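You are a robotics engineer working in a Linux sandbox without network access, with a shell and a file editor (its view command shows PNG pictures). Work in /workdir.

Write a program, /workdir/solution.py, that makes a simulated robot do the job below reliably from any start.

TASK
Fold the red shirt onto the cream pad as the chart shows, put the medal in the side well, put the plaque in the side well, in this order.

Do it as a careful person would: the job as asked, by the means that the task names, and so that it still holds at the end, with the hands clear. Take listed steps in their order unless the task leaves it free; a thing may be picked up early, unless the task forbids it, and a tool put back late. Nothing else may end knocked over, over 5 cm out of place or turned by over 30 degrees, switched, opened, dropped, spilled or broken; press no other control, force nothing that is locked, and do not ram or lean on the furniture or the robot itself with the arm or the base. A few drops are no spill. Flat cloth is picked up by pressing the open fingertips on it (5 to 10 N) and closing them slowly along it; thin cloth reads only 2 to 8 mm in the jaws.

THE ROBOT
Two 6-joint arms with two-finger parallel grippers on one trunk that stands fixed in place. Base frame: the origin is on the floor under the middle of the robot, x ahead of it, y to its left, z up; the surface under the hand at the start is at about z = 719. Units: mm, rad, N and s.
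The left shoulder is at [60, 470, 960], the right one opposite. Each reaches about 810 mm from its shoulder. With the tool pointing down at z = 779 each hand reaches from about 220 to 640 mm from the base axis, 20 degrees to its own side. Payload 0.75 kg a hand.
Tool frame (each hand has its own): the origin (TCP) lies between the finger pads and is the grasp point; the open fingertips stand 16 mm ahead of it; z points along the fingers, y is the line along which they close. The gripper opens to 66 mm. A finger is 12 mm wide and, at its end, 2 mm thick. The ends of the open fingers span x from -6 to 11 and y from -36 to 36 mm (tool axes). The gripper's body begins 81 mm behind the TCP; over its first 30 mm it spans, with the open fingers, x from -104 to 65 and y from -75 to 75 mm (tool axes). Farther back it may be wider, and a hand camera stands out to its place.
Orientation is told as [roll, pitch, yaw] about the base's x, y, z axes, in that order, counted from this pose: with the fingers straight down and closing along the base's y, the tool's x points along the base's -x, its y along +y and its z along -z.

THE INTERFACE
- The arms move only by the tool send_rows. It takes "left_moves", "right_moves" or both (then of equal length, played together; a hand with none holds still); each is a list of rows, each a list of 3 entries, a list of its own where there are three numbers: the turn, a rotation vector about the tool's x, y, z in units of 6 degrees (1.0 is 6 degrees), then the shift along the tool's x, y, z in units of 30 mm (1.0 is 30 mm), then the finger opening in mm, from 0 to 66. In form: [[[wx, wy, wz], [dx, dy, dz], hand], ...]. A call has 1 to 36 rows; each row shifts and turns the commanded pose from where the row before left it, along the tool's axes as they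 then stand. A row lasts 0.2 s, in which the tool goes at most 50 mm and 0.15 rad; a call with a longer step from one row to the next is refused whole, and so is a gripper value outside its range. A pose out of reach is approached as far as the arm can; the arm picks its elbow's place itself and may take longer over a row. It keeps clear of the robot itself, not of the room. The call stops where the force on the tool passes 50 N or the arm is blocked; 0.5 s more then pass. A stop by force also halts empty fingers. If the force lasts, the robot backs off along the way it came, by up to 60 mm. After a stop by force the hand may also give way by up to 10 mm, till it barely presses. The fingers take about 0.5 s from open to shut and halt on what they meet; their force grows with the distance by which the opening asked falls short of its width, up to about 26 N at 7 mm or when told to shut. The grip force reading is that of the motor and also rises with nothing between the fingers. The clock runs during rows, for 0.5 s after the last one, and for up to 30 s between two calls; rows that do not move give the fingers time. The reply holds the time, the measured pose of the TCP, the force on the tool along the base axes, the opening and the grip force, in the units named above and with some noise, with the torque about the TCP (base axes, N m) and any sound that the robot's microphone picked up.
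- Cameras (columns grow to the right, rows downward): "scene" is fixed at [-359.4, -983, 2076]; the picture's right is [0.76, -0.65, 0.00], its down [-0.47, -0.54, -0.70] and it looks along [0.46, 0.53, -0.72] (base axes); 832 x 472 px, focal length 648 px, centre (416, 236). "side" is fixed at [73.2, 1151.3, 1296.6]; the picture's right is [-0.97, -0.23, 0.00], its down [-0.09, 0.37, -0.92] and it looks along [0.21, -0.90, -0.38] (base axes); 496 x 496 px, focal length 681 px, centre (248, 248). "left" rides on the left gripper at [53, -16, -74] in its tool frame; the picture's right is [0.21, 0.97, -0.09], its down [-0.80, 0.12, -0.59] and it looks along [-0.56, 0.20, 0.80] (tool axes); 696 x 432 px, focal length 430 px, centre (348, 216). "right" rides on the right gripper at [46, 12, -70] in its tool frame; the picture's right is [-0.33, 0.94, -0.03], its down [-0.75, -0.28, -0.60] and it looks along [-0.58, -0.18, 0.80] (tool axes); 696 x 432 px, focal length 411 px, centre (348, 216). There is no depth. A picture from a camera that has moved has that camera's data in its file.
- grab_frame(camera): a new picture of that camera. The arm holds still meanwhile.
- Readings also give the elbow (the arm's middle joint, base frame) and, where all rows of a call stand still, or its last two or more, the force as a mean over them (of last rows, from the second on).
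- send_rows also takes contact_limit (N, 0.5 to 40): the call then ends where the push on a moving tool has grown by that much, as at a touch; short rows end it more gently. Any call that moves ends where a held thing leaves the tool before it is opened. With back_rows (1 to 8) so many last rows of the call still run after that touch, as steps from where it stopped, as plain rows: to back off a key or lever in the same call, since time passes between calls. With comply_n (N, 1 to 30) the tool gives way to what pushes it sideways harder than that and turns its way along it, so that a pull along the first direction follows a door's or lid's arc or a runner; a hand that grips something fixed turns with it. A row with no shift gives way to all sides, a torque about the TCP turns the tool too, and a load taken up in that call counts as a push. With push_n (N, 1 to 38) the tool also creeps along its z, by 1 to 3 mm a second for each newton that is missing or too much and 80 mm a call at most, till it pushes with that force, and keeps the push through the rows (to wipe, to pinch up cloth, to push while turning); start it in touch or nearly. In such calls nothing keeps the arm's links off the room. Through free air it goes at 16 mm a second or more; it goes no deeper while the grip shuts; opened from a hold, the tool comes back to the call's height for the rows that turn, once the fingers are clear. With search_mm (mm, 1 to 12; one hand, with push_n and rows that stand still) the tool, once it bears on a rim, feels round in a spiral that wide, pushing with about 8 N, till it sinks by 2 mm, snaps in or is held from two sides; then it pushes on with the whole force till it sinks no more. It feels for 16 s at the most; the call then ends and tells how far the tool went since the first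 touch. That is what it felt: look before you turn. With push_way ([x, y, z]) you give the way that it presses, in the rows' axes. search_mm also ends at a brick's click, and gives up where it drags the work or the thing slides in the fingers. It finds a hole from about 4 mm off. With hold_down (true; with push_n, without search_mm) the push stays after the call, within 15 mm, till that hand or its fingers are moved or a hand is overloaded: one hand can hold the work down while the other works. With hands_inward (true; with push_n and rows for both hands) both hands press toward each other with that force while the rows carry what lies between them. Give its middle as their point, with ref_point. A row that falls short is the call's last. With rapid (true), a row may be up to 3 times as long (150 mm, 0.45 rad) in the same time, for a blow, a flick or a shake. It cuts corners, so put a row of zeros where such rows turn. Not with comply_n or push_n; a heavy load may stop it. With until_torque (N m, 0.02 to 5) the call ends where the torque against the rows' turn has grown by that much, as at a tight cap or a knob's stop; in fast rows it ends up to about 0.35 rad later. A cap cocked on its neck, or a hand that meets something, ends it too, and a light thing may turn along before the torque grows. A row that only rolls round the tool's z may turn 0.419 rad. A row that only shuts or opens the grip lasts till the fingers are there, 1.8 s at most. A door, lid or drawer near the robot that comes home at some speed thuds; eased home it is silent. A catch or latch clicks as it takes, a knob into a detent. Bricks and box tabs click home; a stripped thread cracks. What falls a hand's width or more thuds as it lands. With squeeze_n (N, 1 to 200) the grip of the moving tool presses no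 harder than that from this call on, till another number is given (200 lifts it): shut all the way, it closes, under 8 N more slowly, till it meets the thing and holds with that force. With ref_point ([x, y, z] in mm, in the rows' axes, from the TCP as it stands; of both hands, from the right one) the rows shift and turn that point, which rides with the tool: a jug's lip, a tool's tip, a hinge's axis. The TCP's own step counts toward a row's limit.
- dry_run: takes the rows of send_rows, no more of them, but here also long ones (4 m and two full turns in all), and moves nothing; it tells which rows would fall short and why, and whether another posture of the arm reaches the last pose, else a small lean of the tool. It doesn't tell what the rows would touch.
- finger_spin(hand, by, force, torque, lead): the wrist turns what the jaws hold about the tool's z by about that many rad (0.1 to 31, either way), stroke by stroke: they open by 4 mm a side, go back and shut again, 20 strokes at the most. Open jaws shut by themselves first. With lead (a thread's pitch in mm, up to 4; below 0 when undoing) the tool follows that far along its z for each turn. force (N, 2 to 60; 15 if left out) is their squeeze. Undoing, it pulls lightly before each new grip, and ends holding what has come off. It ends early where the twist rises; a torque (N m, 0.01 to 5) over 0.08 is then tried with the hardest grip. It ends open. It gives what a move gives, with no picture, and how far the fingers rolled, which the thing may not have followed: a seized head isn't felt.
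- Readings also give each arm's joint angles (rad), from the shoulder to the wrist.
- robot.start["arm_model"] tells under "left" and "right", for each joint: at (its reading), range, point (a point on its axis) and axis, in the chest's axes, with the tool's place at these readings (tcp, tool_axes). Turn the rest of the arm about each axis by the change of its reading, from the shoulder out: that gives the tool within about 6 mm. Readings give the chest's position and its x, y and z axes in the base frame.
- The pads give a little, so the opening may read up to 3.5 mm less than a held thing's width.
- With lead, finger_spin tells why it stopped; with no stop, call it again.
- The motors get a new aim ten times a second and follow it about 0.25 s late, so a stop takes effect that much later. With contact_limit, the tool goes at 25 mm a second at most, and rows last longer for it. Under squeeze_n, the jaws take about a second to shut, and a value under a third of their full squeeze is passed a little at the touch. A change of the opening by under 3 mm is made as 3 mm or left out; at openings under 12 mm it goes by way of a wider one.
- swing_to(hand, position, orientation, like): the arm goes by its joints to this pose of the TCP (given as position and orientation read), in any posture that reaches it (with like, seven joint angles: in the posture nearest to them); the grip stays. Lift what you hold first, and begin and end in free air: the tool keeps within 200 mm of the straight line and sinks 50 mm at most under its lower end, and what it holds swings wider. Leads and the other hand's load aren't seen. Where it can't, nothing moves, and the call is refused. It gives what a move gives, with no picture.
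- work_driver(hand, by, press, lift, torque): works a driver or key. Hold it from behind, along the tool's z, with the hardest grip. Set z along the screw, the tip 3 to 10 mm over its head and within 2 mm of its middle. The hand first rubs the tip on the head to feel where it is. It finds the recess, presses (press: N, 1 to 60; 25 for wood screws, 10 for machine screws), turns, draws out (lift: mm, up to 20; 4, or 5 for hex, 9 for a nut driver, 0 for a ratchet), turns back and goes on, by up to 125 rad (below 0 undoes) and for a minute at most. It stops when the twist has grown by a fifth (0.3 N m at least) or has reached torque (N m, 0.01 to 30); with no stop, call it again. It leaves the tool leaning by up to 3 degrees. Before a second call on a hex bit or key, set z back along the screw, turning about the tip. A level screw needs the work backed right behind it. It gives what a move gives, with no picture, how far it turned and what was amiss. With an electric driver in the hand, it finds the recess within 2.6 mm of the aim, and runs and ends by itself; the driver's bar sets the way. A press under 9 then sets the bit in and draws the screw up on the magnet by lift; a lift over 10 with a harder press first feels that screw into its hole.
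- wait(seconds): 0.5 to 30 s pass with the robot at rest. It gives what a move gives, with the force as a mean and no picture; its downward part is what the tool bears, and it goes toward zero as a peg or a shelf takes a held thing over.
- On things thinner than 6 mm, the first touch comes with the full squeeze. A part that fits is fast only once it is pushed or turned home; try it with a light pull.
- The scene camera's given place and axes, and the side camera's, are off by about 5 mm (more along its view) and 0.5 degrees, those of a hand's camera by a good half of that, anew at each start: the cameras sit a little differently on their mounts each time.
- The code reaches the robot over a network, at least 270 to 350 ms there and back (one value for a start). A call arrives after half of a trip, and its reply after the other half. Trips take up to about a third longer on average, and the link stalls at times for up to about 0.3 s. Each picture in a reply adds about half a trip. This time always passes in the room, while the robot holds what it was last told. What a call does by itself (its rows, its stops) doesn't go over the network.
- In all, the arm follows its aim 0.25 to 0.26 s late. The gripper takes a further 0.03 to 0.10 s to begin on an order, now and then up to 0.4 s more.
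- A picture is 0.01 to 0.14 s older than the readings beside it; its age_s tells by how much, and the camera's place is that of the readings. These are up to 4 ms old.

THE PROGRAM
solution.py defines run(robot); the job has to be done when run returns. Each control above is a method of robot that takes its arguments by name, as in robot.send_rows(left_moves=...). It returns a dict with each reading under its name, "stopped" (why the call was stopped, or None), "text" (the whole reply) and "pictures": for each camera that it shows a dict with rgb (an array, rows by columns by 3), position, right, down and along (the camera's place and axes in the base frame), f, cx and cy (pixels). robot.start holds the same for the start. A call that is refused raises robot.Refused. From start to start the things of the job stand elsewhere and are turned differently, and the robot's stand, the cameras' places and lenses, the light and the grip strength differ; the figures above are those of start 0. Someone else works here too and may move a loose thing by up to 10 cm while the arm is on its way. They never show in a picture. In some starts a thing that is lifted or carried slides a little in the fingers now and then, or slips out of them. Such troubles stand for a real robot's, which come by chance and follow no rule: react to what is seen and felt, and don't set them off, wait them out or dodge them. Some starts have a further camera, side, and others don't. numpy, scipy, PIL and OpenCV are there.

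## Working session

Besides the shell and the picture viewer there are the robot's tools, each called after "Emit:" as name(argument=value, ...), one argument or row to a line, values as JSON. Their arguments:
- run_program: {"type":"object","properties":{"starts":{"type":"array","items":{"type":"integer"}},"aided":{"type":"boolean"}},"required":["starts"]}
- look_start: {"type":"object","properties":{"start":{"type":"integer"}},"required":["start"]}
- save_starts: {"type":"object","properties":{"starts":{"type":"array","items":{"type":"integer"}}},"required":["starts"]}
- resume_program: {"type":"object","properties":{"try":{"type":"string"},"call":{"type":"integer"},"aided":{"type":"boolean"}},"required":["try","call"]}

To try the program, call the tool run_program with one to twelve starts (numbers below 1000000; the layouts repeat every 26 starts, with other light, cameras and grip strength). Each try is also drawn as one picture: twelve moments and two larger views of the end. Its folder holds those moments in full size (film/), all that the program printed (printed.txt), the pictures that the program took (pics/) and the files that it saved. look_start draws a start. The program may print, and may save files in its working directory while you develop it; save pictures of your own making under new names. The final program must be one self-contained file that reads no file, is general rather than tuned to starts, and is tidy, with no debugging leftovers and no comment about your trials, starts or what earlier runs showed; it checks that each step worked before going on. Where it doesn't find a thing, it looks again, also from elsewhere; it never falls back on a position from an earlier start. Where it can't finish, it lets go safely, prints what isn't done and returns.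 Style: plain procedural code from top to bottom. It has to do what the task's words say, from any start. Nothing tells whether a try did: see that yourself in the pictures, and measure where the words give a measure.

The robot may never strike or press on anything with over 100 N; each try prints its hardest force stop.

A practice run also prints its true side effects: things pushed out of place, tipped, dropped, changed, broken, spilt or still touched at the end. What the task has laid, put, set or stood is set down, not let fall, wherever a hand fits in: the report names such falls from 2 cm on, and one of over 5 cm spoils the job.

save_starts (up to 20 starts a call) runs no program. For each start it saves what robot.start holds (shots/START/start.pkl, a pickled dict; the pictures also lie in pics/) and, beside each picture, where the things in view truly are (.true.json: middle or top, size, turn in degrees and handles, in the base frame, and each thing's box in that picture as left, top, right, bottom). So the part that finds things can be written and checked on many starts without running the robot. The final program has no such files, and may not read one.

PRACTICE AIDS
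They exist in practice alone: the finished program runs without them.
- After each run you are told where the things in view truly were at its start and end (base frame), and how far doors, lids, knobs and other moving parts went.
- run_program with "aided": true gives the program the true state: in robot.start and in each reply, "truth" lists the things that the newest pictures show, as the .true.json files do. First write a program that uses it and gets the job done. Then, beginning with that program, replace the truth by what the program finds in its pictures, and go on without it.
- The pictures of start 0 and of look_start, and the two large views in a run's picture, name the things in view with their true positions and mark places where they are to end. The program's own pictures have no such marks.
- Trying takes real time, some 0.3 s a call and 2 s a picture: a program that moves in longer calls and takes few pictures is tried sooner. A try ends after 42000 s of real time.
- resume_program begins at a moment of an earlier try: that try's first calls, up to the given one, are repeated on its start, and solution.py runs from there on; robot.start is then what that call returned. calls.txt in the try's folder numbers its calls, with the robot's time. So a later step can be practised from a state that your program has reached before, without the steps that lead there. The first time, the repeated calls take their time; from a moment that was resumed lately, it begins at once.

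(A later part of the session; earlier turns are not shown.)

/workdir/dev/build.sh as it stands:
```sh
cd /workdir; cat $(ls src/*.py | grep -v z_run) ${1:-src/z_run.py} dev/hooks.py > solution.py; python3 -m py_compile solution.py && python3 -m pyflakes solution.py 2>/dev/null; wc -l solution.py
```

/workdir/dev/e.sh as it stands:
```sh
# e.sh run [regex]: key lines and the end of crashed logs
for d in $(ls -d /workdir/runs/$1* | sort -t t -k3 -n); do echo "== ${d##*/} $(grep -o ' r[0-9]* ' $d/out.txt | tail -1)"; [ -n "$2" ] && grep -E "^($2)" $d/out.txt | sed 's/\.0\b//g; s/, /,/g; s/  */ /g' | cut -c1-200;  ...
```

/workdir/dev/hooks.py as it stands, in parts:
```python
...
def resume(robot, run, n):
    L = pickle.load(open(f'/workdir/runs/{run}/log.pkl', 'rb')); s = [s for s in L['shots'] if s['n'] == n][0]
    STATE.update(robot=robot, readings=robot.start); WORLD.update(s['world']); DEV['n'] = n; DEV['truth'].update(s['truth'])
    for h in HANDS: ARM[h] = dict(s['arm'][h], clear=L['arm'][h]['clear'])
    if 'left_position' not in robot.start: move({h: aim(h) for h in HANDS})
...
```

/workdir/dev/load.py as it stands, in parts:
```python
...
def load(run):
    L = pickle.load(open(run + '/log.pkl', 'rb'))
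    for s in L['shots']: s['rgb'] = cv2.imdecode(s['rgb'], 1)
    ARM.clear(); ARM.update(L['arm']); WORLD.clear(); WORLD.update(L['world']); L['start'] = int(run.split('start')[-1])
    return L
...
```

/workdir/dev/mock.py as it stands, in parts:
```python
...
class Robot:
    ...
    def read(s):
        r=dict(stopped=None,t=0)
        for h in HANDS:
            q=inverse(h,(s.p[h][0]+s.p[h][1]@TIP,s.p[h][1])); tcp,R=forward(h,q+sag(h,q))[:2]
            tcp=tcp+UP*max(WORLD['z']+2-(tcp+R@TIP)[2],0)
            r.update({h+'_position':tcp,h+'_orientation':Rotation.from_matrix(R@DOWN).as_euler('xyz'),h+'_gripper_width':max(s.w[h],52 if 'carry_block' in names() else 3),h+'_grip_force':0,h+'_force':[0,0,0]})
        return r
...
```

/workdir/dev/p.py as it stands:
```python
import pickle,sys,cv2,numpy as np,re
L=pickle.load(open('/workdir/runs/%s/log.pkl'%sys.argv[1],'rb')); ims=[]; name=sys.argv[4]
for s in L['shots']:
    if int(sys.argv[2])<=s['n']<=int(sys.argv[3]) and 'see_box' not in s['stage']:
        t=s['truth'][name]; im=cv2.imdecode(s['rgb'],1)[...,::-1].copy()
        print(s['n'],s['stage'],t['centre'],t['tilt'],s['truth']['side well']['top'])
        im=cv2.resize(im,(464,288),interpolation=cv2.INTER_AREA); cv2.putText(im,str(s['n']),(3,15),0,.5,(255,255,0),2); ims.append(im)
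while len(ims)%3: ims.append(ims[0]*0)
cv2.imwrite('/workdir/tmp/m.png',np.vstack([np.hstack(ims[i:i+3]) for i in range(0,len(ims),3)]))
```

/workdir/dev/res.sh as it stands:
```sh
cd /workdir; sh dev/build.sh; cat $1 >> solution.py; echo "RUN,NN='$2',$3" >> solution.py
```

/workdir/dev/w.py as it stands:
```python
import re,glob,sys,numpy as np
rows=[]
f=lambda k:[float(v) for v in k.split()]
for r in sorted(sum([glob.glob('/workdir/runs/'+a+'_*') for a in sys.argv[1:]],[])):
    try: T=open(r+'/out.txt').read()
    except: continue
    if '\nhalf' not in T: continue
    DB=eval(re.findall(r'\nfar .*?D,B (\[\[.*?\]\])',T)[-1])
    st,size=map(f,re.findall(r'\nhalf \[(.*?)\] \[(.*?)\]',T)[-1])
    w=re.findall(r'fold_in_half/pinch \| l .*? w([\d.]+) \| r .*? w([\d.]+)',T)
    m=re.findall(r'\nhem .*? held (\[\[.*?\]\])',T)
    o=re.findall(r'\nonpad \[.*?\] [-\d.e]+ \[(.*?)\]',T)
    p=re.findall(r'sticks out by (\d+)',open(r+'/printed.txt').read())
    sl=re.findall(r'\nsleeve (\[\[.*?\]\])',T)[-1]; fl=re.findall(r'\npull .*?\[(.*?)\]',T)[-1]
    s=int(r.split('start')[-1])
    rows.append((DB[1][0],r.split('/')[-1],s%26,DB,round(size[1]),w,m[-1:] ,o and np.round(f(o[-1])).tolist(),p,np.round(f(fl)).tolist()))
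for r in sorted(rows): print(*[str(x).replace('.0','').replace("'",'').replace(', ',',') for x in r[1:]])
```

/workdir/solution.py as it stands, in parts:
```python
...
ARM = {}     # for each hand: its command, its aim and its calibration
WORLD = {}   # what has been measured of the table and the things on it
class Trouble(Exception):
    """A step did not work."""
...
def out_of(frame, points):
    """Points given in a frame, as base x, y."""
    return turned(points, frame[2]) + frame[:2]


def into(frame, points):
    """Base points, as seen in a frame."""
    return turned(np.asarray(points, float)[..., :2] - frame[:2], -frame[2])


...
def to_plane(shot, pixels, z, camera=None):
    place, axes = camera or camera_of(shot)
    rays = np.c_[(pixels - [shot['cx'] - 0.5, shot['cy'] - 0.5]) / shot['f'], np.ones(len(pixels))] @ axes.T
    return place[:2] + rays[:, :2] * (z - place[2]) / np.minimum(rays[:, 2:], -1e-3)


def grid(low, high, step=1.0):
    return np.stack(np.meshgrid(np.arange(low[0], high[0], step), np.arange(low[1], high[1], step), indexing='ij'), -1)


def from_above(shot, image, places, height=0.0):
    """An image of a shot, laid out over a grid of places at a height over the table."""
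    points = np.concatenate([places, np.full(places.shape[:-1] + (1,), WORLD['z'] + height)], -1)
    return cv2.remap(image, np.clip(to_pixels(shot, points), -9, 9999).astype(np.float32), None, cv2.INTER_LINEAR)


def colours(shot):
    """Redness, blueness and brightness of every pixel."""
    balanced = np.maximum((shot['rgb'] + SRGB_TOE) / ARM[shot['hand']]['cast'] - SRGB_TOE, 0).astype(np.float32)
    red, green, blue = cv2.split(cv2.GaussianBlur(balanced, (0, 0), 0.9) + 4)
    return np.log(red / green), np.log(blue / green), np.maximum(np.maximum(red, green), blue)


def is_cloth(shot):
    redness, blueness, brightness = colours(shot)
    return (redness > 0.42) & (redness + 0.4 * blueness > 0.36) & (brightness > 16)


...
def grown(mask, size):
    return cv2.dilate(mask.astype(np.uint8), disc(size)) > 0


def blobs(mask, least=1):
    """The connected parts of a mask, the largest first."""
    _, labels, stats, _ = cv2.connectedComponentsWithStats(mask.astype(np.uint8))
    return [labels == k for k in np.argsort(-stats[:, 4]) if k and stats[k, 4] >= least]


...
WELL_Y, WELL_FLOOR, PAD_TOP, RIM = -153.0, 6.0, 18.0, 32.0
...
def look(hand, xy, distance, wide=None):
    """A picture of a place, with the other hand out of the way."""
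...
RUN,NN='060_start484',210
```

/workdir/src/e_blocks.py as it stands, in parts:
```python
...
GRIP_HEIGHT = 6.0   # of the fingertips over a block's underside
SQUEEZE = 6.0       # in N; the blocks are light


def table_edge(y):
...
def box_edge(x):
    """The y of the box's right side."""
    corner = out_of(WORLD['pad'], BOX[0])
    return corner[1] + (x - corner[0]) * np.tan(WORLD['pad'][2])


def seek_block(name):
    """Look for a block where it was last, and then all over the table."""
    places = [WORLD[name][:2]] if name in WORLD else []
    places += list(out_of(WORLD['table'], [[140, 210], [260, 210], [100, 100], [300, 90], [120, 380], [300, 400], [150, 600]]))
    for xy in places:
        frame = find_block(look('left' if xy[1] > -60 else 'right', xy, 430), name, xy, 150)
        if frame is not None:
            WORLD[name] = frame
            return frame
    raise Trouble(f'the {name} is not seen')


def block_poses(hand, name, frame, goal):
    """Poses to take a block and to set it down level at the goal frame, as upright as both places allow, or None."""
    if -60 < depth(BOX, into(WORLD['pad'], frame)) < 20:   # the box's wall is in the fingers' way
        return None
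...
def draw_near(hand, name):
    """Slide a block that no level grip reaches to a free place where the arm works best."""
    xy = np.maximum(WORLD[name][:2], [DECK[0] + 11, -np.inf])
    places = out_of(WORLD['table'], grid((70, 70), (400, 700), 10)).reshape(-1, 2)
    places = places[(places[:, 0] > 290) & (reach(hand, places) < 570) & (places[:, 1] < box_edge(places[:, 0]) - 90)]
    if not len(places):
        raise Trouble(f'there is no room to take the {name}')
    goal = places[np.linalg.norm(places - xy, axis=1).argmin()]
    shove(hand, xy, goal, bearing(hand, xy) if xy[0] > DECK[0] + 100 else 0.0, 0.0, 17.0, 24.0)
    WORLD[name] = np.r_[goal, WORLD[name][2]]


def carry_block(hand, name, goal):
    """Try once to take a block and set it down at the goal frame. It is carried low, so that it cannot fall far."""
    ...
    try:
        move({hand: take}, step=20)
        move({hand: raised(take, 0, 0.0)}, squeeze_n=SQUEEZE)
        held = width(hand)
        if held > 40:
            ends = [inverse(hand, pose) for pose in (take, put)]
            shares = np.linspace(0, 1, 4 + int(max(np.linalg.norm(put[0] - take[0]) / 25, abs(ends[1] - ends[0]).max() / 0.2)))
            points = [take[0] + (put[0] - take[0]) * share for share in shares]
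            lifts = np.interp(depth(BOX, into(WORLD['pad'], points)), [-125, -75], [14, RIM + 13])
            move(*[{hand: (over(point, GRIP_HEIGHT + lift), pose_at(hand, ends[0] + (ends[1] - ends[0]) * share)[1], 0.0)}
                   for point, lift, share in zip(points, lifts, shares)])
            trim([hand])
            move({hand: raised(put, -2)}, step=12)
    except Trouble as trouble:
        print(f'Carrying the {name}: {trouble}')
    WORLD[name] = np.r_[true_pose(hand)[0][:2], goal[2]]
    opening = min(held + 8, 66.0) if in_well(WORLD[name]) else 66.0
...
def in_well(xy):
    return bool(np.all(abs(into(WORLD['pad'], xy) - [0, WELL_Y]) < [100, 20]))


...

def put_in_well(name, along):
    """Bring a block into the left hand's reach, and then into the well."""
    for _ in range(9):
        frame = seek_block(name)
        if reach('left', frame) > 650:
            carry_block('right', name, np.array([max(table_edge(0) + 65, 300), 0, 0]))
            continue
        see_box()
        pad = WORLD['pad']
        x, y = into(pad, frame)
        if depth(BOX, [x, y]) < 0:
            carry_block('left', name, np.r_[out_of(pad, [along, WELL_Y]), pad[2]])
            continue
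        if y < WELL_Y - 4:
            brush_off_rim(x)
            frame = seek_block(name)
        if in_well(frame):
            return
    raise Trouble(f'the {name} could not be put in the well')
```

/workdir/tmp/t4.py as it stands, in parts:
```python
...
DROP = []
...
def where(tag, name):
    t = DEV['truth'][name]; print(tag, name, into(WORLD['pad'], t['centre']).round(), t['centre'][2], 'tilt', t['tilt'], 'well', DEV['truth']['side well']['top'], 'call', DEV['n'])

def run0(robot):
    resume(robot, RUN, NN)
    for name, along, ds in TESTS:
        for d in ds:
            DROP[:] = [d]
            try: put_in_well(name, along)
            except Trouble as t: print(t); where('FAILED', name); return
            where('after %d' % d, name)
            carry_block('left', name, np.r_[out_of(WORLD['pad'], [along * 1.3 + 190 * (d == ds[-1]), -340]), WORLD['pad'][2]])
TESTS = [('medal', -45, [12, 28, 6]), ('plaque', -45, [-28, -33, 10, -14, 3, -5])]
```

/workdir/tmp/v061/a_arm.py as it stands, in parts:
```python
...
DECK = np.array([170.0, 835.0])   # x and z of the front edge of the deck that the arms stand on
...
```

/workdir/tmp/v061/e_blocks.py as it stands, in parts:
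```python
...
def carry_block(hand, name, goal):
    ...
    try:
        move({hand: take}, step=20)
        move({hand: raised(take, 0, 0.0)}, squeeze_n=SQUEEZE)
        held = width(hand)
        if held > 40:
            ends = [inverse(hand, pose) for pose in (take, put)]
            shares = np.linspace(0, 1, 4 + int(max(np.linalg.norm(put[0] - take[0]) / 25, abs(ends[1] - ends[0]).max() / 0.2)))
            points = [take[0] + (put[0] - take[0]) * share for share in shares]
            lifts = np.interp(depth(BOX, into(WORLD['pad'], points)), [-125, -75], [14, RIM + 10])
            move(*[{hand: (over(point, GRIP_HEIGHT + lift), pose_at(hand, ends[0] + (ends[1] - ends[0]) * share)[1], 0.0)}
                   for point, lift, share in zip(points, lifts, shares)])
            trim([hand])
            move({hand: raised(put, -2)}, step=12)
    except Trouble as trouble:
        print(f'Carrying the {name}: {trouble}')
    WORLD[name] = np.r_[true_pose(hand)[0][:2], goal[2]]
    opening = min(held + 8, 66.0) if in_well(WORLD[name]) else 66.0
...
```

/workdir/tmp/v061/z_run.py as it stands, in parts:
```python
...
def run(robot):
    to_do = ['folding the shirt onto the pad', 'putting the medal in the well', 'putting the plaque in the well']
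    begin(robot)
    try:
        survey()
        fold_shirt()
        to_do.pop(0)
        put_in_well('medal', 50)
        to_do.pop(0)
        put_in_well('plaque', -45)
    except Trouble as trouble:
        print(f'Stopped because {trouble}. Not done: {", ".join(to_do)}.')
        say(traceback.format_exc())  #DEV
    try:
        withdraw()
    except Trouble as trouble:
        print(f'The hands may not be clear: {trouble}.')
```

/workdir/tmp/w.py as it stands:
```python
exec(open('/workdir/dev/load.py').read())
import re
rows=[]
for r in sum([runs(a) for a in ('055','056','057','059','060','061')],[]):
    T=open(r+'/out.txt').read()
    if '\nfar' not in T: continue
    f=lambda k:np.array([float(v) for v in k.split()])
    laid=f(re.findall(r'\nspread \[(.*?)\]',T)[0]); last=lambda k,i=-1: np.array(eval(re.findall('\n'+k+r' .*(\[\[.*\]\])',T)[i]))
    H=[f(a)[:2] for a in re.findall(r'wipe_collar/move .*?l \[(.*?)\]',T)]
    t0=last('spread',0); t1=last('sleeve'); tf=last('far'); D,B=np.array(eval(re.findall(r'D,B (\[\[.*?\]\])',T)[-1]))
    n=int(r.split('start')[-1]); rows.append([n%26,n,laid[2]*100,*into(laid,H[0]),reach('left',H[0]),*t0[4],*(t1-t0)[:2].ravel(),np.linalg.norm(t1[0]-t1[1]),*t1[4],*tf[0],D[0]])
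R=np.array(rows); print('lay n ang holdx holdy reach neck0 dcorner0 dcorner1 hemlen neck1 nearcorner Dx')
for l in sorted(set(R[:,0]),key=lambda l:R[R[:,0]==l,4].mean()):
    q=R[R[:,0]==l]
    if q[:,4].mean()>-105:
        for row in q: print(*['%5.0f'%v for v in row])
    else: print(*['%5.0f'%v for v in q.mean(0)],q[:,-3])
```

```bash
cd /workdir && python - <<'E'
s=open('src/e_blocks.py').read()
s=s.replace('[14, RIM + 13])','[14, RIM + 10])')
s=s.replace('''def seek_block(name):
    """Look for a block where it was last, and then all over the table."""''','''def find_tumbled(shot, name):
    """Frame of a block that has fallen into the well on another face, told by its blue case or its wood, or None."""
    redness, blueness, _ = colours(shot)
    body = blueness > 0.25 if name == 'medal' else (redness - blueness > 0.18) & ~grown(is_cloth(shot), 9)
    places = out_of(WORLD['pad'], grid((WELL_X[name] - 50, WELL_Y - 32), (WELL_X[name] + 50, WELL_Y + 32)))
    parts = blobs(from_above(shot, (body & ARM[shot['hand']]['clear']).astype(np.float32), places, RIM) > 0.5, 600)
    return np.r_[places[parts[0]].mean(0), WORLD['pad'][2]] if parts else None


def seek_block(name):
    """Look for a block where it was last, then all over the table, and then in the well."""''')
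s=s.replace('''            return frame
    raise Trouble(f'the {name} is not seen')
''','''            return frame
    frame = find_tumbled(look('left', out_of(WORLD['pad'], [WELL_X[name], WELL_Y]), 430), name)
    if frame is None:
        raise Trouble(f'the {name} is not seen')
    print(f'The {name} has fallen into the well and does not lie face up.')
    return frame
''')
s=s.replace('''SQUEEZE = 6.0       # in N; the blocks are light
''','''SQUEEZE = 6.0       # in N; the blocks are light
WELL_X = {'medal': 50, 'plaque': -45}   # their places along the well
''')
s=s.replace('def put_in_well(name, along):','def put_in_well(name):').replace('[along, WELL_Y]','[WELL_X[name], WELL_Y]')
open('src/e_blocks.py','w').write(s)
s=open('src/z_run.py').read()
s=s.replace('''        put_in_well('medal', 50)
        to_do.pop(0)
        put_in_well('plaque', -45)''','''        put_in_well('medal')
        to_do.pop(0)
        put_in_well('plaque')''')
open('src/z_run.py','w').write(s)
s=open('tmp/t4.py').read()
s=s.replace("try: put_in_well(name, along)","WELL_X[name] = along\n            try: put_in_well(name)").replace("            where('after %d' % d, name)\n","            where('after %d' % d, name)\n            if DEV['truth'][name]['tilt'] > 10: return\n")
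s=s[:s.index('TESTS = ')]+"TESTS = [('plaque', -45, [-28, -33, 28, 10]), ('medal', -45, [12, 6, -5, 0])]\n"
open('tmp/t4.py','w').write(s)
E
grep -n "put_in_well" dev/*.py | head; sh dev/build.sh; python - <<'E'
import sys,glob,pickle,cv2,numpy as np
sys.path.insert(0,'/workdir')
import solution as S
for r in ['069_start484','070_start484']+[g.split('/')[-1] for g in sorted(glob.glob('runs/06[01]_*'))]:
    L=pickle.load(open('runs/'+r+'/log.pkl','rb'))
    for h in S.HANDS: S.ARM[h]=L['arm'][h]
    o=[]
    for s in L['shots']:
        if 'put_in_well/seek_block' not in s['stage'] or s['n']>330: continue
        shot=dict(s,rgb=cv2.imdecode(s['rgb'],1)); S.WORLD.clear(); S.WORLD.update(s['world'])
        c=S.to_plane(shot,np.array([[348.,170.]]),S.WORLD['z'])[0]
        if S.into(S.WORLD['pad'],c)[1]<-260: continue
        o.append(' '.join('%s:%d%d'%(name[0],S.in_well(s['truth'][name]['centre']),S.find_tumbled(shot,name) is not None) for name in S.FACES))
    print(r,o)
E
sh dev/res.sh tmp/t4.py 060_start484 210
```

```text
dev/y.py:9:        if s['stage']!='put_in_well/seek_block/look': continue
1566 solution.py
069_start484 ['m:00 p:00', 'm:00 p:11', 'm:00 p:11', 'm:00 p:11']
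070_start484 ['m:10 p:00']
060_start468 ['m:11 p:00', 'm:11 p:11']
060_start469 ['m:11 p:00', 'm:11 p:11']
060_start470 ['m:11 p:00', 'm:11 p:11']
060_start474 ['m:11 p:00', 'm:11 p:11']
060_start475 ['m:11 p:00', 'm:11 p:11']
060_start476 ['m:11 p:00', 'm:11 p:11']
060_start477 ['m:11 p:00', 'm:11 p:11']
060_start479 ['m:11 p:00', 'm:11 p:11']
060_start484 ['m:11 p:00', 'm:11 p:11']
060_start485 ['m:11 p:00', 'm:11 p:11']
060_start489 ['m:11 p:00', 'm:11 p:11']
060_start492 ['m:11 p:00', 'm:11 p:11']
061_start471 ['m:11 p:00', 'm:11 p:11']
061_start472 ['m:11 p:00', 'm:11 p:11']
061_start473 ['m:11 p:00', 'm:11 p:11']
061_start478 ['m:11 p:00', 'm:11 p:11']
061_start480 ['m:11 p:00', 'm:11 p:11']
061_start481 ['m:11 p:00', 'm:11 p:11']
061_start482 ['m:11 p:00', 'm:11 p:11']
061_start483 ['m:11 p:00', 'm:11 p:11']
061_start486 ['m:11 p:00', 'm:11 p:11']
061_start487 ['m:11 p:00', 'm:11 p:11']
061_start488 ['m:11 p:00', 'm:11 p:11']
061_start490 ['m:11 p:00', 'm:11 p:11']
1566 solution.py
```

Emit:
resume_program(
  try="060_start484",
  call=210,
  aided=true,
)

```text
start 484: the program ran to its end; ended at 747 s after 160 calls; force stops 3, the hardest at 62 N; side effects: none; picture: runs/071_start484/film.png
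truly, at the start (base frame, mm): red shirt middle [462.0, 2.0, 749.0], its own corners (two of the hem, then the upper outer ends) [[413.0, -24.0, 730.0], [466.0, 8.0, 729.0], [499.0, -58.0, 728.0], [412.0, 114.0, 728.0]], the middle of its top edge [506.0, 39.0, 729.0], 22% lying open; medal middle [363.0, -279.0, 737.0], turned -119.0 degrees; plaque middle [519.0, -271.0, 736.0], turned -77.0 degrees
truly, at the end (base frame, mm): red shirt middle [479.0, 462.0, 756.0], its own corners (two of the hem, then the upper outer ends) [[565.0, 438.0, 753.0], [577.0, 392.0, 750.0], [487.0, 529.0, 754.0], [524.0, 440.0, 758.0]], the middle of its top edge [585.0, 444.0, 755.0], 28% lying open; medal middle [429.0, 329.0, 752.0], turned 85.0 degrees; side well top [475.0, 310.0, 733.0], turned -95.0 degrees; plaque middle [596.0, 110.0, 736.0], turned 86.0 degrees; pad middle [489.0, 462.0, 741.0]; shadow box middle [485.0, 420.0, 743.0], turned -95.0 degrees; spray bottle middle [646.0, -724.0, 1002.0], turned -62.0 degrees
Carrying the plaque: dropped at -28
after -28 plaque [ -48. -152.] 742.0 tilt 0 well [475.0, 310.0, 733.0] call 277
Carrying the plaque: a move was stopped in row 2 (left hand): the force on the tool passed its limit at 62 N (the readings are from after the stop); the commanded pose is now the measured one
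after -33 plaque [ -48. -152.] 742.0 tilt 0 well [475.0, 310.0, 733.0] call 289
Carrying the plaque: a move was stopped in row 2 (left hand): the force on the tool passed its limit at 60 N (the readings are from after the stop); the commanded pose is now the measured one
after 28 plaque [ -48. -152.] 742.0 tilt 0 well [475.0, 310.0, 733.0] call 301
Carrying the plaque: a move was stopped in row 2 (left hand): the force on the tool passed its limit at 58 N (the readings are from after the stop); the commanded pose is now the measured one
after 10 plaque [ -49. -152.] 742.0 tilt 0 well [475.0, 309.0, 733.0] call 313
Carrying the medal: dropped at 12
The medal has fallen into the well and does not lie face up.
after 12 medal [ -48. -138.] 752.0 tilt 149 well [475.0, 310.0, 733.0] call 370
```

```bash
cd /workdir && awk -F'[# ]' '$2>=278 && $2<=286' runs/071_start484/out.txt | grep -v "look" | cut -c1-150; python - <<'E'
s=open('tmp/t4.py').read()
s=s[:s.index('TESTS = ')]+"TESTS = [('plaque', -45, [28, -12, -3, 5, 10])]\n"
s=s.replace("            carry_block('left', name, np.r_[out_of(WORLD['pad'], [along * 1.3","            globals()['GRIP_HEIGHT'] = 12\n            carry_block('left', name, np.r_[out_of(WORLD['pad'], [along * 1.3").replace("\nTESTS = ","\n            globals()['GRIP_HEIGHT'] = 6\nTESTS = ")
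open('tmp/t4.py','w').write(s)
E
sh dev/res.sh tmp/t4.py 060_start484 210
```

```text
#278 t573 r160 carry_block/swing | l [391 313 114] e[-2  1 -2] F[ 3 -2 -2] w65.9 | r [ 328 -420  272] e[-2  0 -2] F[2 1 1] w65.9 
#279 shot 18 left carry_block S [[565,438,753],[577,392,750],[487,529,754],[523,440,758],[585,444,755]] top 785
#280 t576 r162 carry_block/move/move | l [428 319  39] e[-2  3 -2] F[0 0 1] w65.9 
#281 t578 r165 carry_block/move/move | l [426 320  33] e[0 0 0] F[-1  0  6] w65.9 {'stops so far': '1, the hardest at 62 N', 'stopped in row 2 (left h
#282 t579 r166 carry_block/move/move | l [426 320  34] e[0 0 0] F[ 1 -1  1] w65.9 {'stops so far': '1, the hardest at 62 N'}
#283 t580 r168 carry_block/move/move | l [425 319 134] e[ 0 -1  1] F[ 0 -1 -2] w65.9 {'stops so far': '1, the hardest at 62 N'}
1566 solution.py
```

Emit:
resume_program(
  try="060_start484",
  call=210,
  aided=true,
)

```text
start 484: the program ran to its end; ended at 737 s after 143 calls; force stops 3, the hardest at 62 N; side effects: none; picture: runs/072_start484/film.png
truly, at the start (base frame, mm): red shirt middle [462.0, 2.0, 749.0], its own corners (two of the hem, then the upper outer ends) [[413.0, -24.0, 730.0], [466.0, 8.0, 729.0], [499.0, -58.0, 728.0], [412.0, 114.0, 728.0]], the middle of its top edge [506.0, 39.0, 729.0], 22% lying open; medal middle [363.0, -279.0, 737.0], turned -119.0 degrees; plaque middle [519.0, -271.0, 736.0], turned -77.0 degrees
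truly, at the end (base frame, mm): red shirt middle [499.0, 447.0, 757.0], its own corners (two of the hem, then the upper outer ends) [[587.0, 431.0, 753.0], [603.0, 385.0, 750.0], [502.0, 515.0, 754.0], [546.0, 429.0, 758.0]], the middle of its top edge [606.0, 439.0, 754.0], 29% lying open; medal middle [311.0, -459.0, 737.0], turned 175.0 degrees; side well top [508.0, 294.0, 733.0], turned -90.0 degrees; plaque middle [456.0, 285.0, 742.0], turned -90.0 degrees; shadow box middle [509.0, 405.0, 743.0], turned -90.0 degrees; pad middle [510.0, 448.0, 741.0]; large picture frame middle [792.0, 412.0, 735.0], turned 84.0 degrees; grey frame glass middle [792.0, 412.0, 734.0], turned 84.0 degrees; spotted backing board middle [792.0, 412.0, 732.0], turned 84.0 degrees; spray bottle middle [646.0, -724.0, 1002.0], turned -62.0 degrees
Carrying the plaque: a move was stopped in row 7 (right hand): the held thing left the tool; the commanded pose is now the measured one
Carrying the plaque: dropped at 28
after 28 plaque [ -51. -164.] 742.0 tilt 0 well [475.0, 309.0, 733.0] call 267
after -12 plaque [ -52. -165.] 742.0 tilt 0 well [479.0, 307.0, 733.0] call 287
after -3 plaque [ -52. -164.] 742.0 tilt 0 well [487.0, 305.0, 733.0] call 307
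after 5 plaque [ -52. -164.] 742.0 tilt 0 well [491.0, 303.0, 733.0] call 327
after 10 plaque [ -52. -163.] 742.0 tilt 0 well [501.0, 297.0, 733.0] call 346
```

```bash
cd /workdir && python - <<'E'
s=open('tmp/t4.py').read()
s=s[:s.index('def run0')]+'''def run0(robot):
    resume(robot, RUN, NN)
    for name, ds in TESTS:
        DROP[:] = ds[::-1]
        try: put_in_well(name)
        except Trouble as t: print(t); where('FAILED', name); continue
        where('after', name)
TESTS = [('medal', [-20, -12, -4, 3]), ('plaque', [-20, -12, -4, 3])]
'''
open('tmp/t4.py','w').write(s)
E
sh dev/res.sh tmp/t4.py 060_start484 210
```

```text
1566 solution.py
```

Emit:
resume_program(
  try="060_start484",
  call=210,
  aided=true,
)

```text
start 484: the program ran to its end; ended at 823 s after 202 calls; force stops 0; side effects: shadow box was pushed out of place; shadow pad was pushed out of place; picture: runs/073_start484/film.png
truly, at the start (base frame, mm): red shirt middle [462.0, 2.0, 749.0], its own corners (two of the hem, then the upper outer ends) [[413.0, -24.0, 730.0], [466.0, 8.0, 729.0], [499.0, -58.0, 728.0], [412.0, 114.0, 728.0]], the middle of its top edge [506.0, 39.0, 729.0], 22% lying open; medal middle [363.0, -279.0, 737.0], turned -119.0 degrees; plaque middle [519.0, -271.0, 736.0], turned -77.0 degrees
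truly, at the end (base frame, mm): red shirt middle [491.0, 396.0, 756.0], its own corners (two of the hem, then the upper outer ends) [[577.0, 370.0, 753.0], [588.0, 323.0, 750.0], [502.0, 463.0, 754.0], [536.0, 373.0, 758.0]], the middle of its top edge [597.0, 376.0, 754.0], 29% lying open; medal middle [532.0, 194.0, 769.0], turned -94.0 degrees; side well top [483.0, 244.0, 733.0], turned -97.0 degrees; plaque middle [424.0, 162.0, 752.0], turned -93.0 degrees; shadow box middle [497.0, 353.0, 743.0], turned -97.0 degrees; pad middle [502.0, 396.0, 741.0]; spray bottle middle [646.0, -724.0, 1002.0], turned -62.0 degrees
Carrying the medal: dropped at -20
Carrying the medal: dropped at -12
Carrying the medal: dropped at -4
Carrying the medal: dropped at 3
the medal could not be put in the well
FAILED medal [  53. -198.] 769.0 tilt 180 well [483.0, 244.0, 733.0] call 342
Carrying the plaque: dropped at -20
Carrying the plaque: dropped at -12
the plaque is not seen
FAILED plaque [ -50. -242.] 752.0 tilt 90 well [483.0, 244.0, 733.0] call 412
```

```bash
cd /workdir && python dev/p.py 073_start484 225 345 medal | grep seek | uniq -f 2; grep "shove/move" runs/073_start484/out.txt | cut -c1-140
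```

```text
232 put_in_well/seek_block/look [359.0, 5.0, 737.0] 0 [475.0, 309.0, 733.0]
247 put_in_well/seek_block/look [495.0, 229.0, 751.0] 41 [475.0, 309.0, 733.0]
258 put_in_well/seek_block/look [495.0, 169.0, 737.0] 0 [475.0, 309.0, 733.0]
273 put_in_well/seek_block/look [512.0, 242.0, 759.0] 45 [475.0, 309.0, 733.0]
298 put_in_well/seek_block/look [496.0, 167.0, 737.0] 0 [483.0, 244.0, 733.0]
313 put_in_well/seek_block/look [496.0, 103.0, 737.0] 0 [483.0, 244.0, 733.0]
328 put_in_well/seek_block/look [531.0, 152.0, 753.0] 104 [483.0, 244.0, 733.0]
344 put_in_well/seek_block/look [532.0, 194.0, 769.0] 180 [483.0, 244.0, 733.0]
#255 t520 r81 put_in_well/carry_block/draw_near/shove/move/move | l [492 174  21] e[6 6 4] F[-2  4  4] w24.3 
#256 t522 r83 put_in_well/carry_block/draw_near/shove/move/move | l [487 171 113] e[ 1  3 -5] F[ 1  0 -1] w24.3 
#295 t593 r173 put_in_well/carry_block/draw_near/shove/move/move | l [518 180  34] e[11 14  4] F[-4  7  6] w24.8 
#296 t594 r178 put_in_well/carry_block/draw_near/shove/move/move | l [508 168 126] e[ 2  1 -4] F[0 0 0] w24.3 
#310 t617 r198 put_in_well/carry_block/draw_near/shove/move/move | l [495 102  21] e[4 4 4] F[-5  5  4] w24.0 
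#311 t618 r200 put_in_well/carry_block/draw_near/shove/move/move | l [494 100 117] e[3 3 0] F[ 1  0 -2] w24.0 
#378 t742 r311 put_in_well/carry_block/draw_near/shove/move/move | l [402 117  19] e[10  2  4] F[-2  4  6] w24.3 
#379 t744 r312 put_in_well/carry_block/draw_near/shove/move/move | l [399 116 114] e[ 7  1 -1] F[ 1  0 -2] w24.0 
```

```bash
cd /workdir && python - <<'E'
s=open('src/e_blocks.py').read()
s=s.replace('''    xy = np.maximum(WORLD[name][:2], [DECK[0] + 11, -np.inf])
''','''    x, y = WORLD[name][:2]
    xy = np.array([max(x, DECK[0] + 11), min(y, box_edge(x) - 32)])
''')
open('src/e_blocks.py','w').write(s)
E
sh dev/build.sh
```

```text
1567 solution.py
```

Emit:
run_program(
  starts=[3386,3412,3438,3464,3397],
  aided=true,
)

```text
start 3386: the program ran to its end; ended at 542 s after 275 calls; force stops 0; side effects: none; picture: runs/074_start3386/film.png
truly, at the start (base frame, mm): red shirt middle [445.0, 117.0, 748.0], its own corners (two of the hem, then the upper outer ends) [[394.0, 96.0, 729.0], [450.0, 122.0, 728.0], [475.0, 53.0, 727.0], [407.0, 234.0, 727.0]], the middle of its top edge [493.0, 150.0, 728.0], 22% lying open; medal middle [609.0, -136.0, 736.0], turned -73.0 degrees; side well top [348.0, 410.0, 732.0], turned -85.0 degrees; plaque middle [501.0, -168.0, 734.0], turned 25.0 degrees; shadow box middle [339.0, 520.0, 742.0], turned -85.0 degrees
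truly, at the end (base frame, mm): red shirt middle [335.0, 566.0, 756.0], its own corners (two of the hem, then the upper outer ends) [[436.0, 634.0, 761.0], [425.0, 583.0, 755.0], [339.0, 536.0, 753.0], [331.0, 508.0, 761.0]], the middle of its top edge [435.0, 579.0, 760.0], 27% lying open; medal middle [392.0, 419.0, 742.0], turned -175.0 degrees; side well top [346.0, 410.0, 732.0], turned -86.0 degrees; plaque middle [300.0, 410.0, 740.0], turned -85.0 degrees; shadow box middle [338.0, 521.0, 742.0], turned -86.0 degrees; pad middle [334.0, 563.0, 740.0]
truly, parts that move: white frame strut turns from 0 (shut) to 38 (open) degrees: 38.4 at the start, 38.4 to 38.4 on the way, 38.4 at the end
The shirt is 207 by 187 mm, 7 mm off the middle and 3 degrees askew; it sticks out by 10 mm at most.

start 3412: the program ran to its end; ended at 343 s after 179 calls; force stops 0; side effects: none; picture: runs/074_start3412/film.png
truly, at the start (base frame, mm): red shirt middle [445.0, 117.0, 748.0], its own corners (two of the hem, then the upper outer ends) [[394.0, 96.0, 729.0], [450.0, 122.0, 728.0], [475.0, 53.0, 727.0], [407.0, 234.0, 727.0]], the middle of its top edge [493.0, 150.0, 728.0], 22% lying open; medal middle [609.0, -136.0, 736.0], turned -73.0 degrees; side well top [348.0, 410.0, 732.0], turned -85.0 degrees; plaque middle [501.0, -168.0, 734.0], turned 25.0 degrees
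truly, at the end (base frame, mm): red shirt middle [530.0, -37.0, 745.0], its own corners (two of the hem, then the upper outer ends) [[523.0, 92.0, 742.0], [565.0, 53.0, 743.0], [474.0, 72.0, 748.0], [588.0, -64.0, 737.0]], the middle of its top edge [615.0, -30.0, 759.0], 25% lying open; medal middle [429.0, -342.0, 736.0], turned 106.0 degrees; side well top [348.0, 410.0, 732.0], turned -85.0 degrees; plaque middle [532.0, -319.0, 734.0], turned -76.0 degrees; shadow box middle [339.0, 520.0, 742.0], turned -85.0 degrees; pad middle [336.0, 563.0, 740.0]
truly, parts that move: spray bottle trigger turns from 0 (shut) to 20 (open) degrees: -0 at the start, -0 to -0 on the way, -0 at the end; white frame strut turns from 0 (shut) to 38 (open) degrees: 38.4 at the start, 38.4 to 38.4 on the way, 38.4 at the end
Stopped because the chest is not on top. Not done: folding the shirt onto the pad, putting the medal in the well, putting the plaque in the well.

start 3438: the program ran to its end; ended at 533 s after 263 calls; force stops 0; side effects: none; picture: runs/074_start3438/film.png
truly, at the start (base frame, mm): red shirt middle [445.0, 117.0, 748.0], its own corners (two of the hem, then the upper outer ends) [[394.0, 96.0, 729.0], [450.0, 122.0, 728.0], [475.0, 53.0, 727.0], [407.0, 234.0, 727.0]], the middle of its top edge [493.0, 150.0, 728.0], 22% lying open; medal middle [609.0, -136.0, 736.0], turned -73.0 degrees; side well top [348.0, 410.0, 732.0], turned -85.0 degrees; plaque middle [501.0, -168.0, 734.0], turned 25.0 degrees; shadow box middle [339.0, 520.0, 742.0], turned -85.0 degrees
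truly, at the end (base frame, mm): red shirt middle [341.0, 560.0, 754.0], its own corners (two of the hem, then the upper outer ends) [[446.0, 625.0, 754.0], [446.0, 548.0, 753.0], [345.0, 545.0, 757.0], [340.0, 517.0, 757.0]], the middle of its top edge [436.0, 567.0, 750.0], 27% lying open; medal middle [395.0, 417.0, 742.0], turned -176.0 degrees; side well top [346.0, 411.0, 732.0], turned -86.0 degrees; plaque middle [300.0, 411.0, 740.0], turned -87.0 degrees; shadow box middle [338.0, 521.0, 742.0], turned -86.0 degrees; pad middle [335.0, 564.0, 740.0]
truly, parts that move: spray bottle trigger turns from 0 (shut) to 20 (open) degrees: -0 at the start, -0 to -0 on the way, -0 at the end
The shirt is 207 by 183 mm, 14 mm off the middle and 1 degrees askew; it sticks out by 8 mm at most.

start 3464: the program ran to its end; ended at 548 s after 280 calls; force stops 0; side effects: none; picture: runs/074_start3464/film.png
truly, at the start (base frame, mm): red shirt middle [445.0, 117.0, 748.0], its own corners (two of the hem, then the upper outer ends) [[394.0, 96.0, 729.0], [450.0, 123.0, 728.0], [475.0, 53.0, 727.0], [407.0, 234.0, 727.0]], the middle of its top edge [493.0, 150.0, 728.0], 22% lying open; medal middle [609.0, -136.0, 736.0], turned -73.0 degrees; side well top [348.0, 410.0, 732.0], turned -85.0 degrees; plaque middle [501.0, -168.0, 734.0], turned 25.0 degrees; shadow box middle [339.0, 520.0, 742.0], turned -85.0 degrees
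truly, at the end (base frame, mm): red shirt middle [326.0, 559.0, 754.0], its own corners (two of the hem, then the upper outer ends) [[430.0, 602.0, 753.0], [444.0, 546.0, 755.0], [340.0, 630.0, 753.0], [338.0, 507.0, 757.0]], the middle of its top edge [426.0, 562.0, 753.0], 27% lying open; medal middle [397.0, 415.0, 742.0], turned -176.0 degrees; side well top [348.0, 410.0, 732.0], turned -85.0 degrees; plaque middle [300.0, 406.0, 740.0], turned 95.0 degrees; shadow box middle [339.0, 520.0, 742.0], turned -85.0 degrees; pad middle [335.0, 563.0, 740.0]
truly, parts that move: spray bottle trigger turns from 0 (shut) to 20 (open) degrees: -0 at the start, -0 to -0 on the way, -0 at the end; white frame strut turns from 0 (shut) to 38 (open) degrees: 38.4 at the start, 38.4 to 38.4 on the way, 38.4 at the end
The shirt is 213 by 179 mm, 4 mm off the middle and 2 degrees askew; it sticks out by 7 mm at most.

start 3397: the program ran to its end; ended at 528 s after 269 calls; force stops 0; side effects: none; picture: runs/074_start3397/film.png
truly, at the start (base frame, mm): red shirt middle [491.0, 34.0, 747.0], its own corners (two of the hem, then the upper outer ends) [[458.0, -11.0, 728.0], [492.0, 41.0, 727.0], [550.0, -4.0, 726.0], [397.0, 113.0, 727.0]], the middle of its top edge [514.0, 87.0, 727.0], 22% lying open; medal middle [444.0, -271.0, 736.0], turned -47.0 degrees; side well top [402.0, 383.0, 731.0], turned -73.0 degrees; plaque middle [649.0, -212.0, 734.0], turned 84.0 degrees
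truly, at the end (base frame, mm): red shirt middle [354.0, 540.0, 755.0], its own corners (two of the hem, then the upper outer ends) [[447.0, 611.0, 752.0], [471.0, 567.0, 762.0], [320.0, 604.0, 752.0], [389.0, 487.0, 759.0]], the middle of its top edge [448.0, 559.0, 754.0], 25% lying open; medal middle [450.0, 400.0, 742.0], turned 17.0 degrees; side well top [402.0, 383.0, 731.0], turned -73.0 degrees; plaque middle [359.0, 369.0, 740.0], turned -73.0 degrees; shadow box middle [370.0, 488.0, 741.0], turned -73.0 degrees; pad middle [358.0, 529.0, 739.0]
truly, parts that move: white frame strut turns from 0 (shut) to 38 (open) degrees: 38.4 at the start, 38.4 to 38.4 on the way, 38.4 at the end
The shirt is 208 by 165 mm, 13 mm off the middle and 5 degrees askew; it sticks out by 12 mm at most.
```

```bash
cd /workdir && python dev/w.py 074; for s in 3412 3386 3438 3464; do grep -E "^(sleeve|P,C|span|far|turn|half|hem)" runs/074_start$s/out.txt | sed 's/\.0//g' | cut -c1-170; echo; done; cat dev/h.py | head -20
```

```text
074_start3438 6 [[223,-0],[331,-332]] 162 [(2.4,4.4)] [[[-176,75],[-195,-73]]] [207,183] [8] [82,170]
074_start3386 6 [[241,-0],[333,-319]] 167 [(0,4.3)] [[[-183,72],[-203,-77]]] [207,187] [10] [82,174]
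074_start3412 6 [[253,-0],[338,-329]] 148 [(2.3,3.9)] [[[-151,81],[-197,-70]]] [] [] [81,170]
074_start3464 6 [[231,-0],[340,-318]] 166 [(3.5,3.6)] [[[-186,78],[-204,-74]]] [213,179] [7] [82,168]
074_start3397 17 [[236,0],[346,-321]] 156 [(2.8,3.5)] [[[-180,71],[-204,-70]]] [208,165] [12] [82,166]
sleeve [[18, 15], [-88, -141], [320, -117]] [[318, -114], [239, -389], [25, -350], [13, 15], [-127, -184]]
P,C [[5, 3], [409, 1]] [[399, -53], [375, -201], [148, -220], [78, -137], [-21, -62]]
span 356.1540685266434
far [374.83 127.6   -0.12] D,B [[253, -0], [338, -329]] [[39, 33], [246, 1], [325, -331], [138, -295], [94, -381]]
turn [431.99 -60.65   1.46] [394.   1508] [500.   -20.     0.85] [[211, 44], [181, 8], [-142, 98], [-109, -62], [-203, -15]]
half [498.59 -27.12   0.86] [406.33 148.5 ] [[218, 40], [184, 10], [-141, 101], [-109, -60], [-212, -8]]
hem 45 back -252.37906536965409 height 85 held [[-151, 81], [-197, -70]] [[102, 32], [71, 4], [-157, 101], [-141, -75], [-182, -70]]

sleeve [[-3, 15], [-83, -156], [302, -90]] [[301, -81], [263, -359], [18, -381], [-7, 5], [-123, -200]]
P,C [[-5, -6], [387, 4]] [[379, -53], [359, -206], [116, -240], [76, -144], [-28, -58]]
span 351.3516616970214
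far [381.82 1557  -09] D,B [[241, -0], [333, -319]] [[52, 19], [234, 4], [322, -324], [141, -282], [79, -408]]
turn [450.86 -44.78   1.5 ] [418.91 165.42] [520.     0.     0.85] [[220, 27], [195, 1], [-143, 69], [-85, -53], [-210, 11]]
half [521.67  -5.65   0.87] [4248 167.1 ] [[216, 25], [196, 3], [-148, 70], [-87, -51], [-213, 11]]
hem 10 back -320 height 1048730688328883 held [[-183, 72], [-203, -77]] [[34, 51], [16, 24], [-154, -4], [-239, -43], [-235, 2]]

sleeve [[-10, -4], [-95, -171], [299, -104]] [[299, -101], [244, -351], [39, -385], [-18, -7], [-106, -228]]
P,C [[13, 2], [395, -1]] [[397, -59], [361, -203], [142, -248], [79, -149], [-5, -69]]
span 350.4628884032744
far [389.13 167.51  -0.13] D,B [[223, -0], [331, -332]] [[37, 10], [218, -5], [322, -339], [139, -306], [77, -402]]
turn [446.41 -43.24   1.44] [407.67 1604] [510.   -10.     0.85] [[215, 39], [190, -24], [-133, 63], [-96, -22], [-203, 7]]
half [504.73 -14.11   0.87] [414.82 162.  ] [[215, 44], [193, -13], [-136, 64], [-99, -21], [-212, 12]]
hem 30 back -300.9470409522419 height 85 held [[-176, 75], [-195, -73]] [[67, 57], [46, -1], [-165, 24], [-220, -24], [-236, -10]]

sleeve [[6, 13], [-87, -150], [322, -88]] [[317, -81], [279, -328], [-23, -437], [-0, 14], [-104, -207]]
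P,C [[9, 8], [409, 6]] [[406, -54], [386, -167], [86, -302], [74, -139], [-5, -71]]
span 373.167317715465
far [390.82 1641  -0.13] D,B [[231, -0], [340, -318]] [[54, 6], [223, 4], [329, -320], [140, -321], [88, -420]]
turn [451.17 -52.96   1.46] [424.4  166.12] [520.     0.     0.85] [[213, 31], [213, -14], [-119, 66], [-107, -34], [-211, -4]]
half [520.54  -6.29   0.85] [426.22 166.24] [[212, 30], [213, -16], [-122, 67], [-110, -33], [-215, -3]]
hem 15 back -330 height 92.67022409876982 held [[-186, 78], [-204, -74]] [[39, 4], [37, -41], [-229, 52], [-235, -52], [-248, -15]]

# h.py runs stage-regex cols size : cropped mosaics (auto scale) of the see_cloth groups whose stage matches
exec(open('/workdir/dev/load.py').read())
import re
a=sys.argv; ims=[]; S=int(a[4])
for r in runs(a[1]):
    L=load(r); G=[]; last=None
    for s in L['shots']:
        if '_cloth/look' in s['stage']:
            if last is None or last['stage']!=s['stage'] or s['n']-last['n']>4: G.append([])
            G[-1].append(s); last=s
        else: last=None
    G=[g for g in G if re.search(a[2],g[0]['stage'])]
    for g in eval('G['+(a[5] if len(a)>5 else ':')+']'):
        t=g[-1]['truth'].get('red shirt'); WORLD.update(g[-1]['world']); P=TOP[cloth_map(g,10)[0]]
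        if not len(P): continue
        c=(P.min(0)+P.max(0))/2; half=max(np.ptp(P,axis=0).max()/2+15,160); h=35 if into(WORLD['pad'],c)[1]>-150 else 8
        m=Map(g,c-half,c+half-.01,2*half/S,h).poly(out_of(WORLD['pad'],PAD))
        if t: m.dots(t['own_corners']+[t['neck']])
        ims.append(m.lab('%d #%d %s'%(L['start'],g[-1]['n'],g[0]['stage'].split('/')[0][:12])))
montage(ims,int(a[3])); print(len(ims))
```

```bash
cd /workdir && python - <<'E'
import pickle,sys,cv2,numpy as np,re
L=pickle.load(open('/workdir/runs/074_start3412/log.pkl','rb')); ims=[]
for s in L['shots']:
    if re.search('fold_far|turn_strip|fold_in_half|bring',s['stage']):
        im=cv2.imdecode(s['rgb'],1)[...,::-1].copy(); im=(255*np.clip(im/np.percentile(im,99),0,1)**.8).astype(np.uint8)
        im=cv2.resize(im,(400,248),interpolation=cv2.INTER_AREA); cv2.putText(im,str(s['n'])+s['hand'][0]+' '+s['stage'][:14],(3,15),0,.5,(255,255,0),2); ims.append(im)
while len(ims)%4: ims.append(ims[0]*0)
cv2.imwrite('/workdir/tmp/m.png',np.vstack([np.hstack(ims[i:i+4]) for i in range(0,len(ims),4)]))
E
```

```text
(no output)
```

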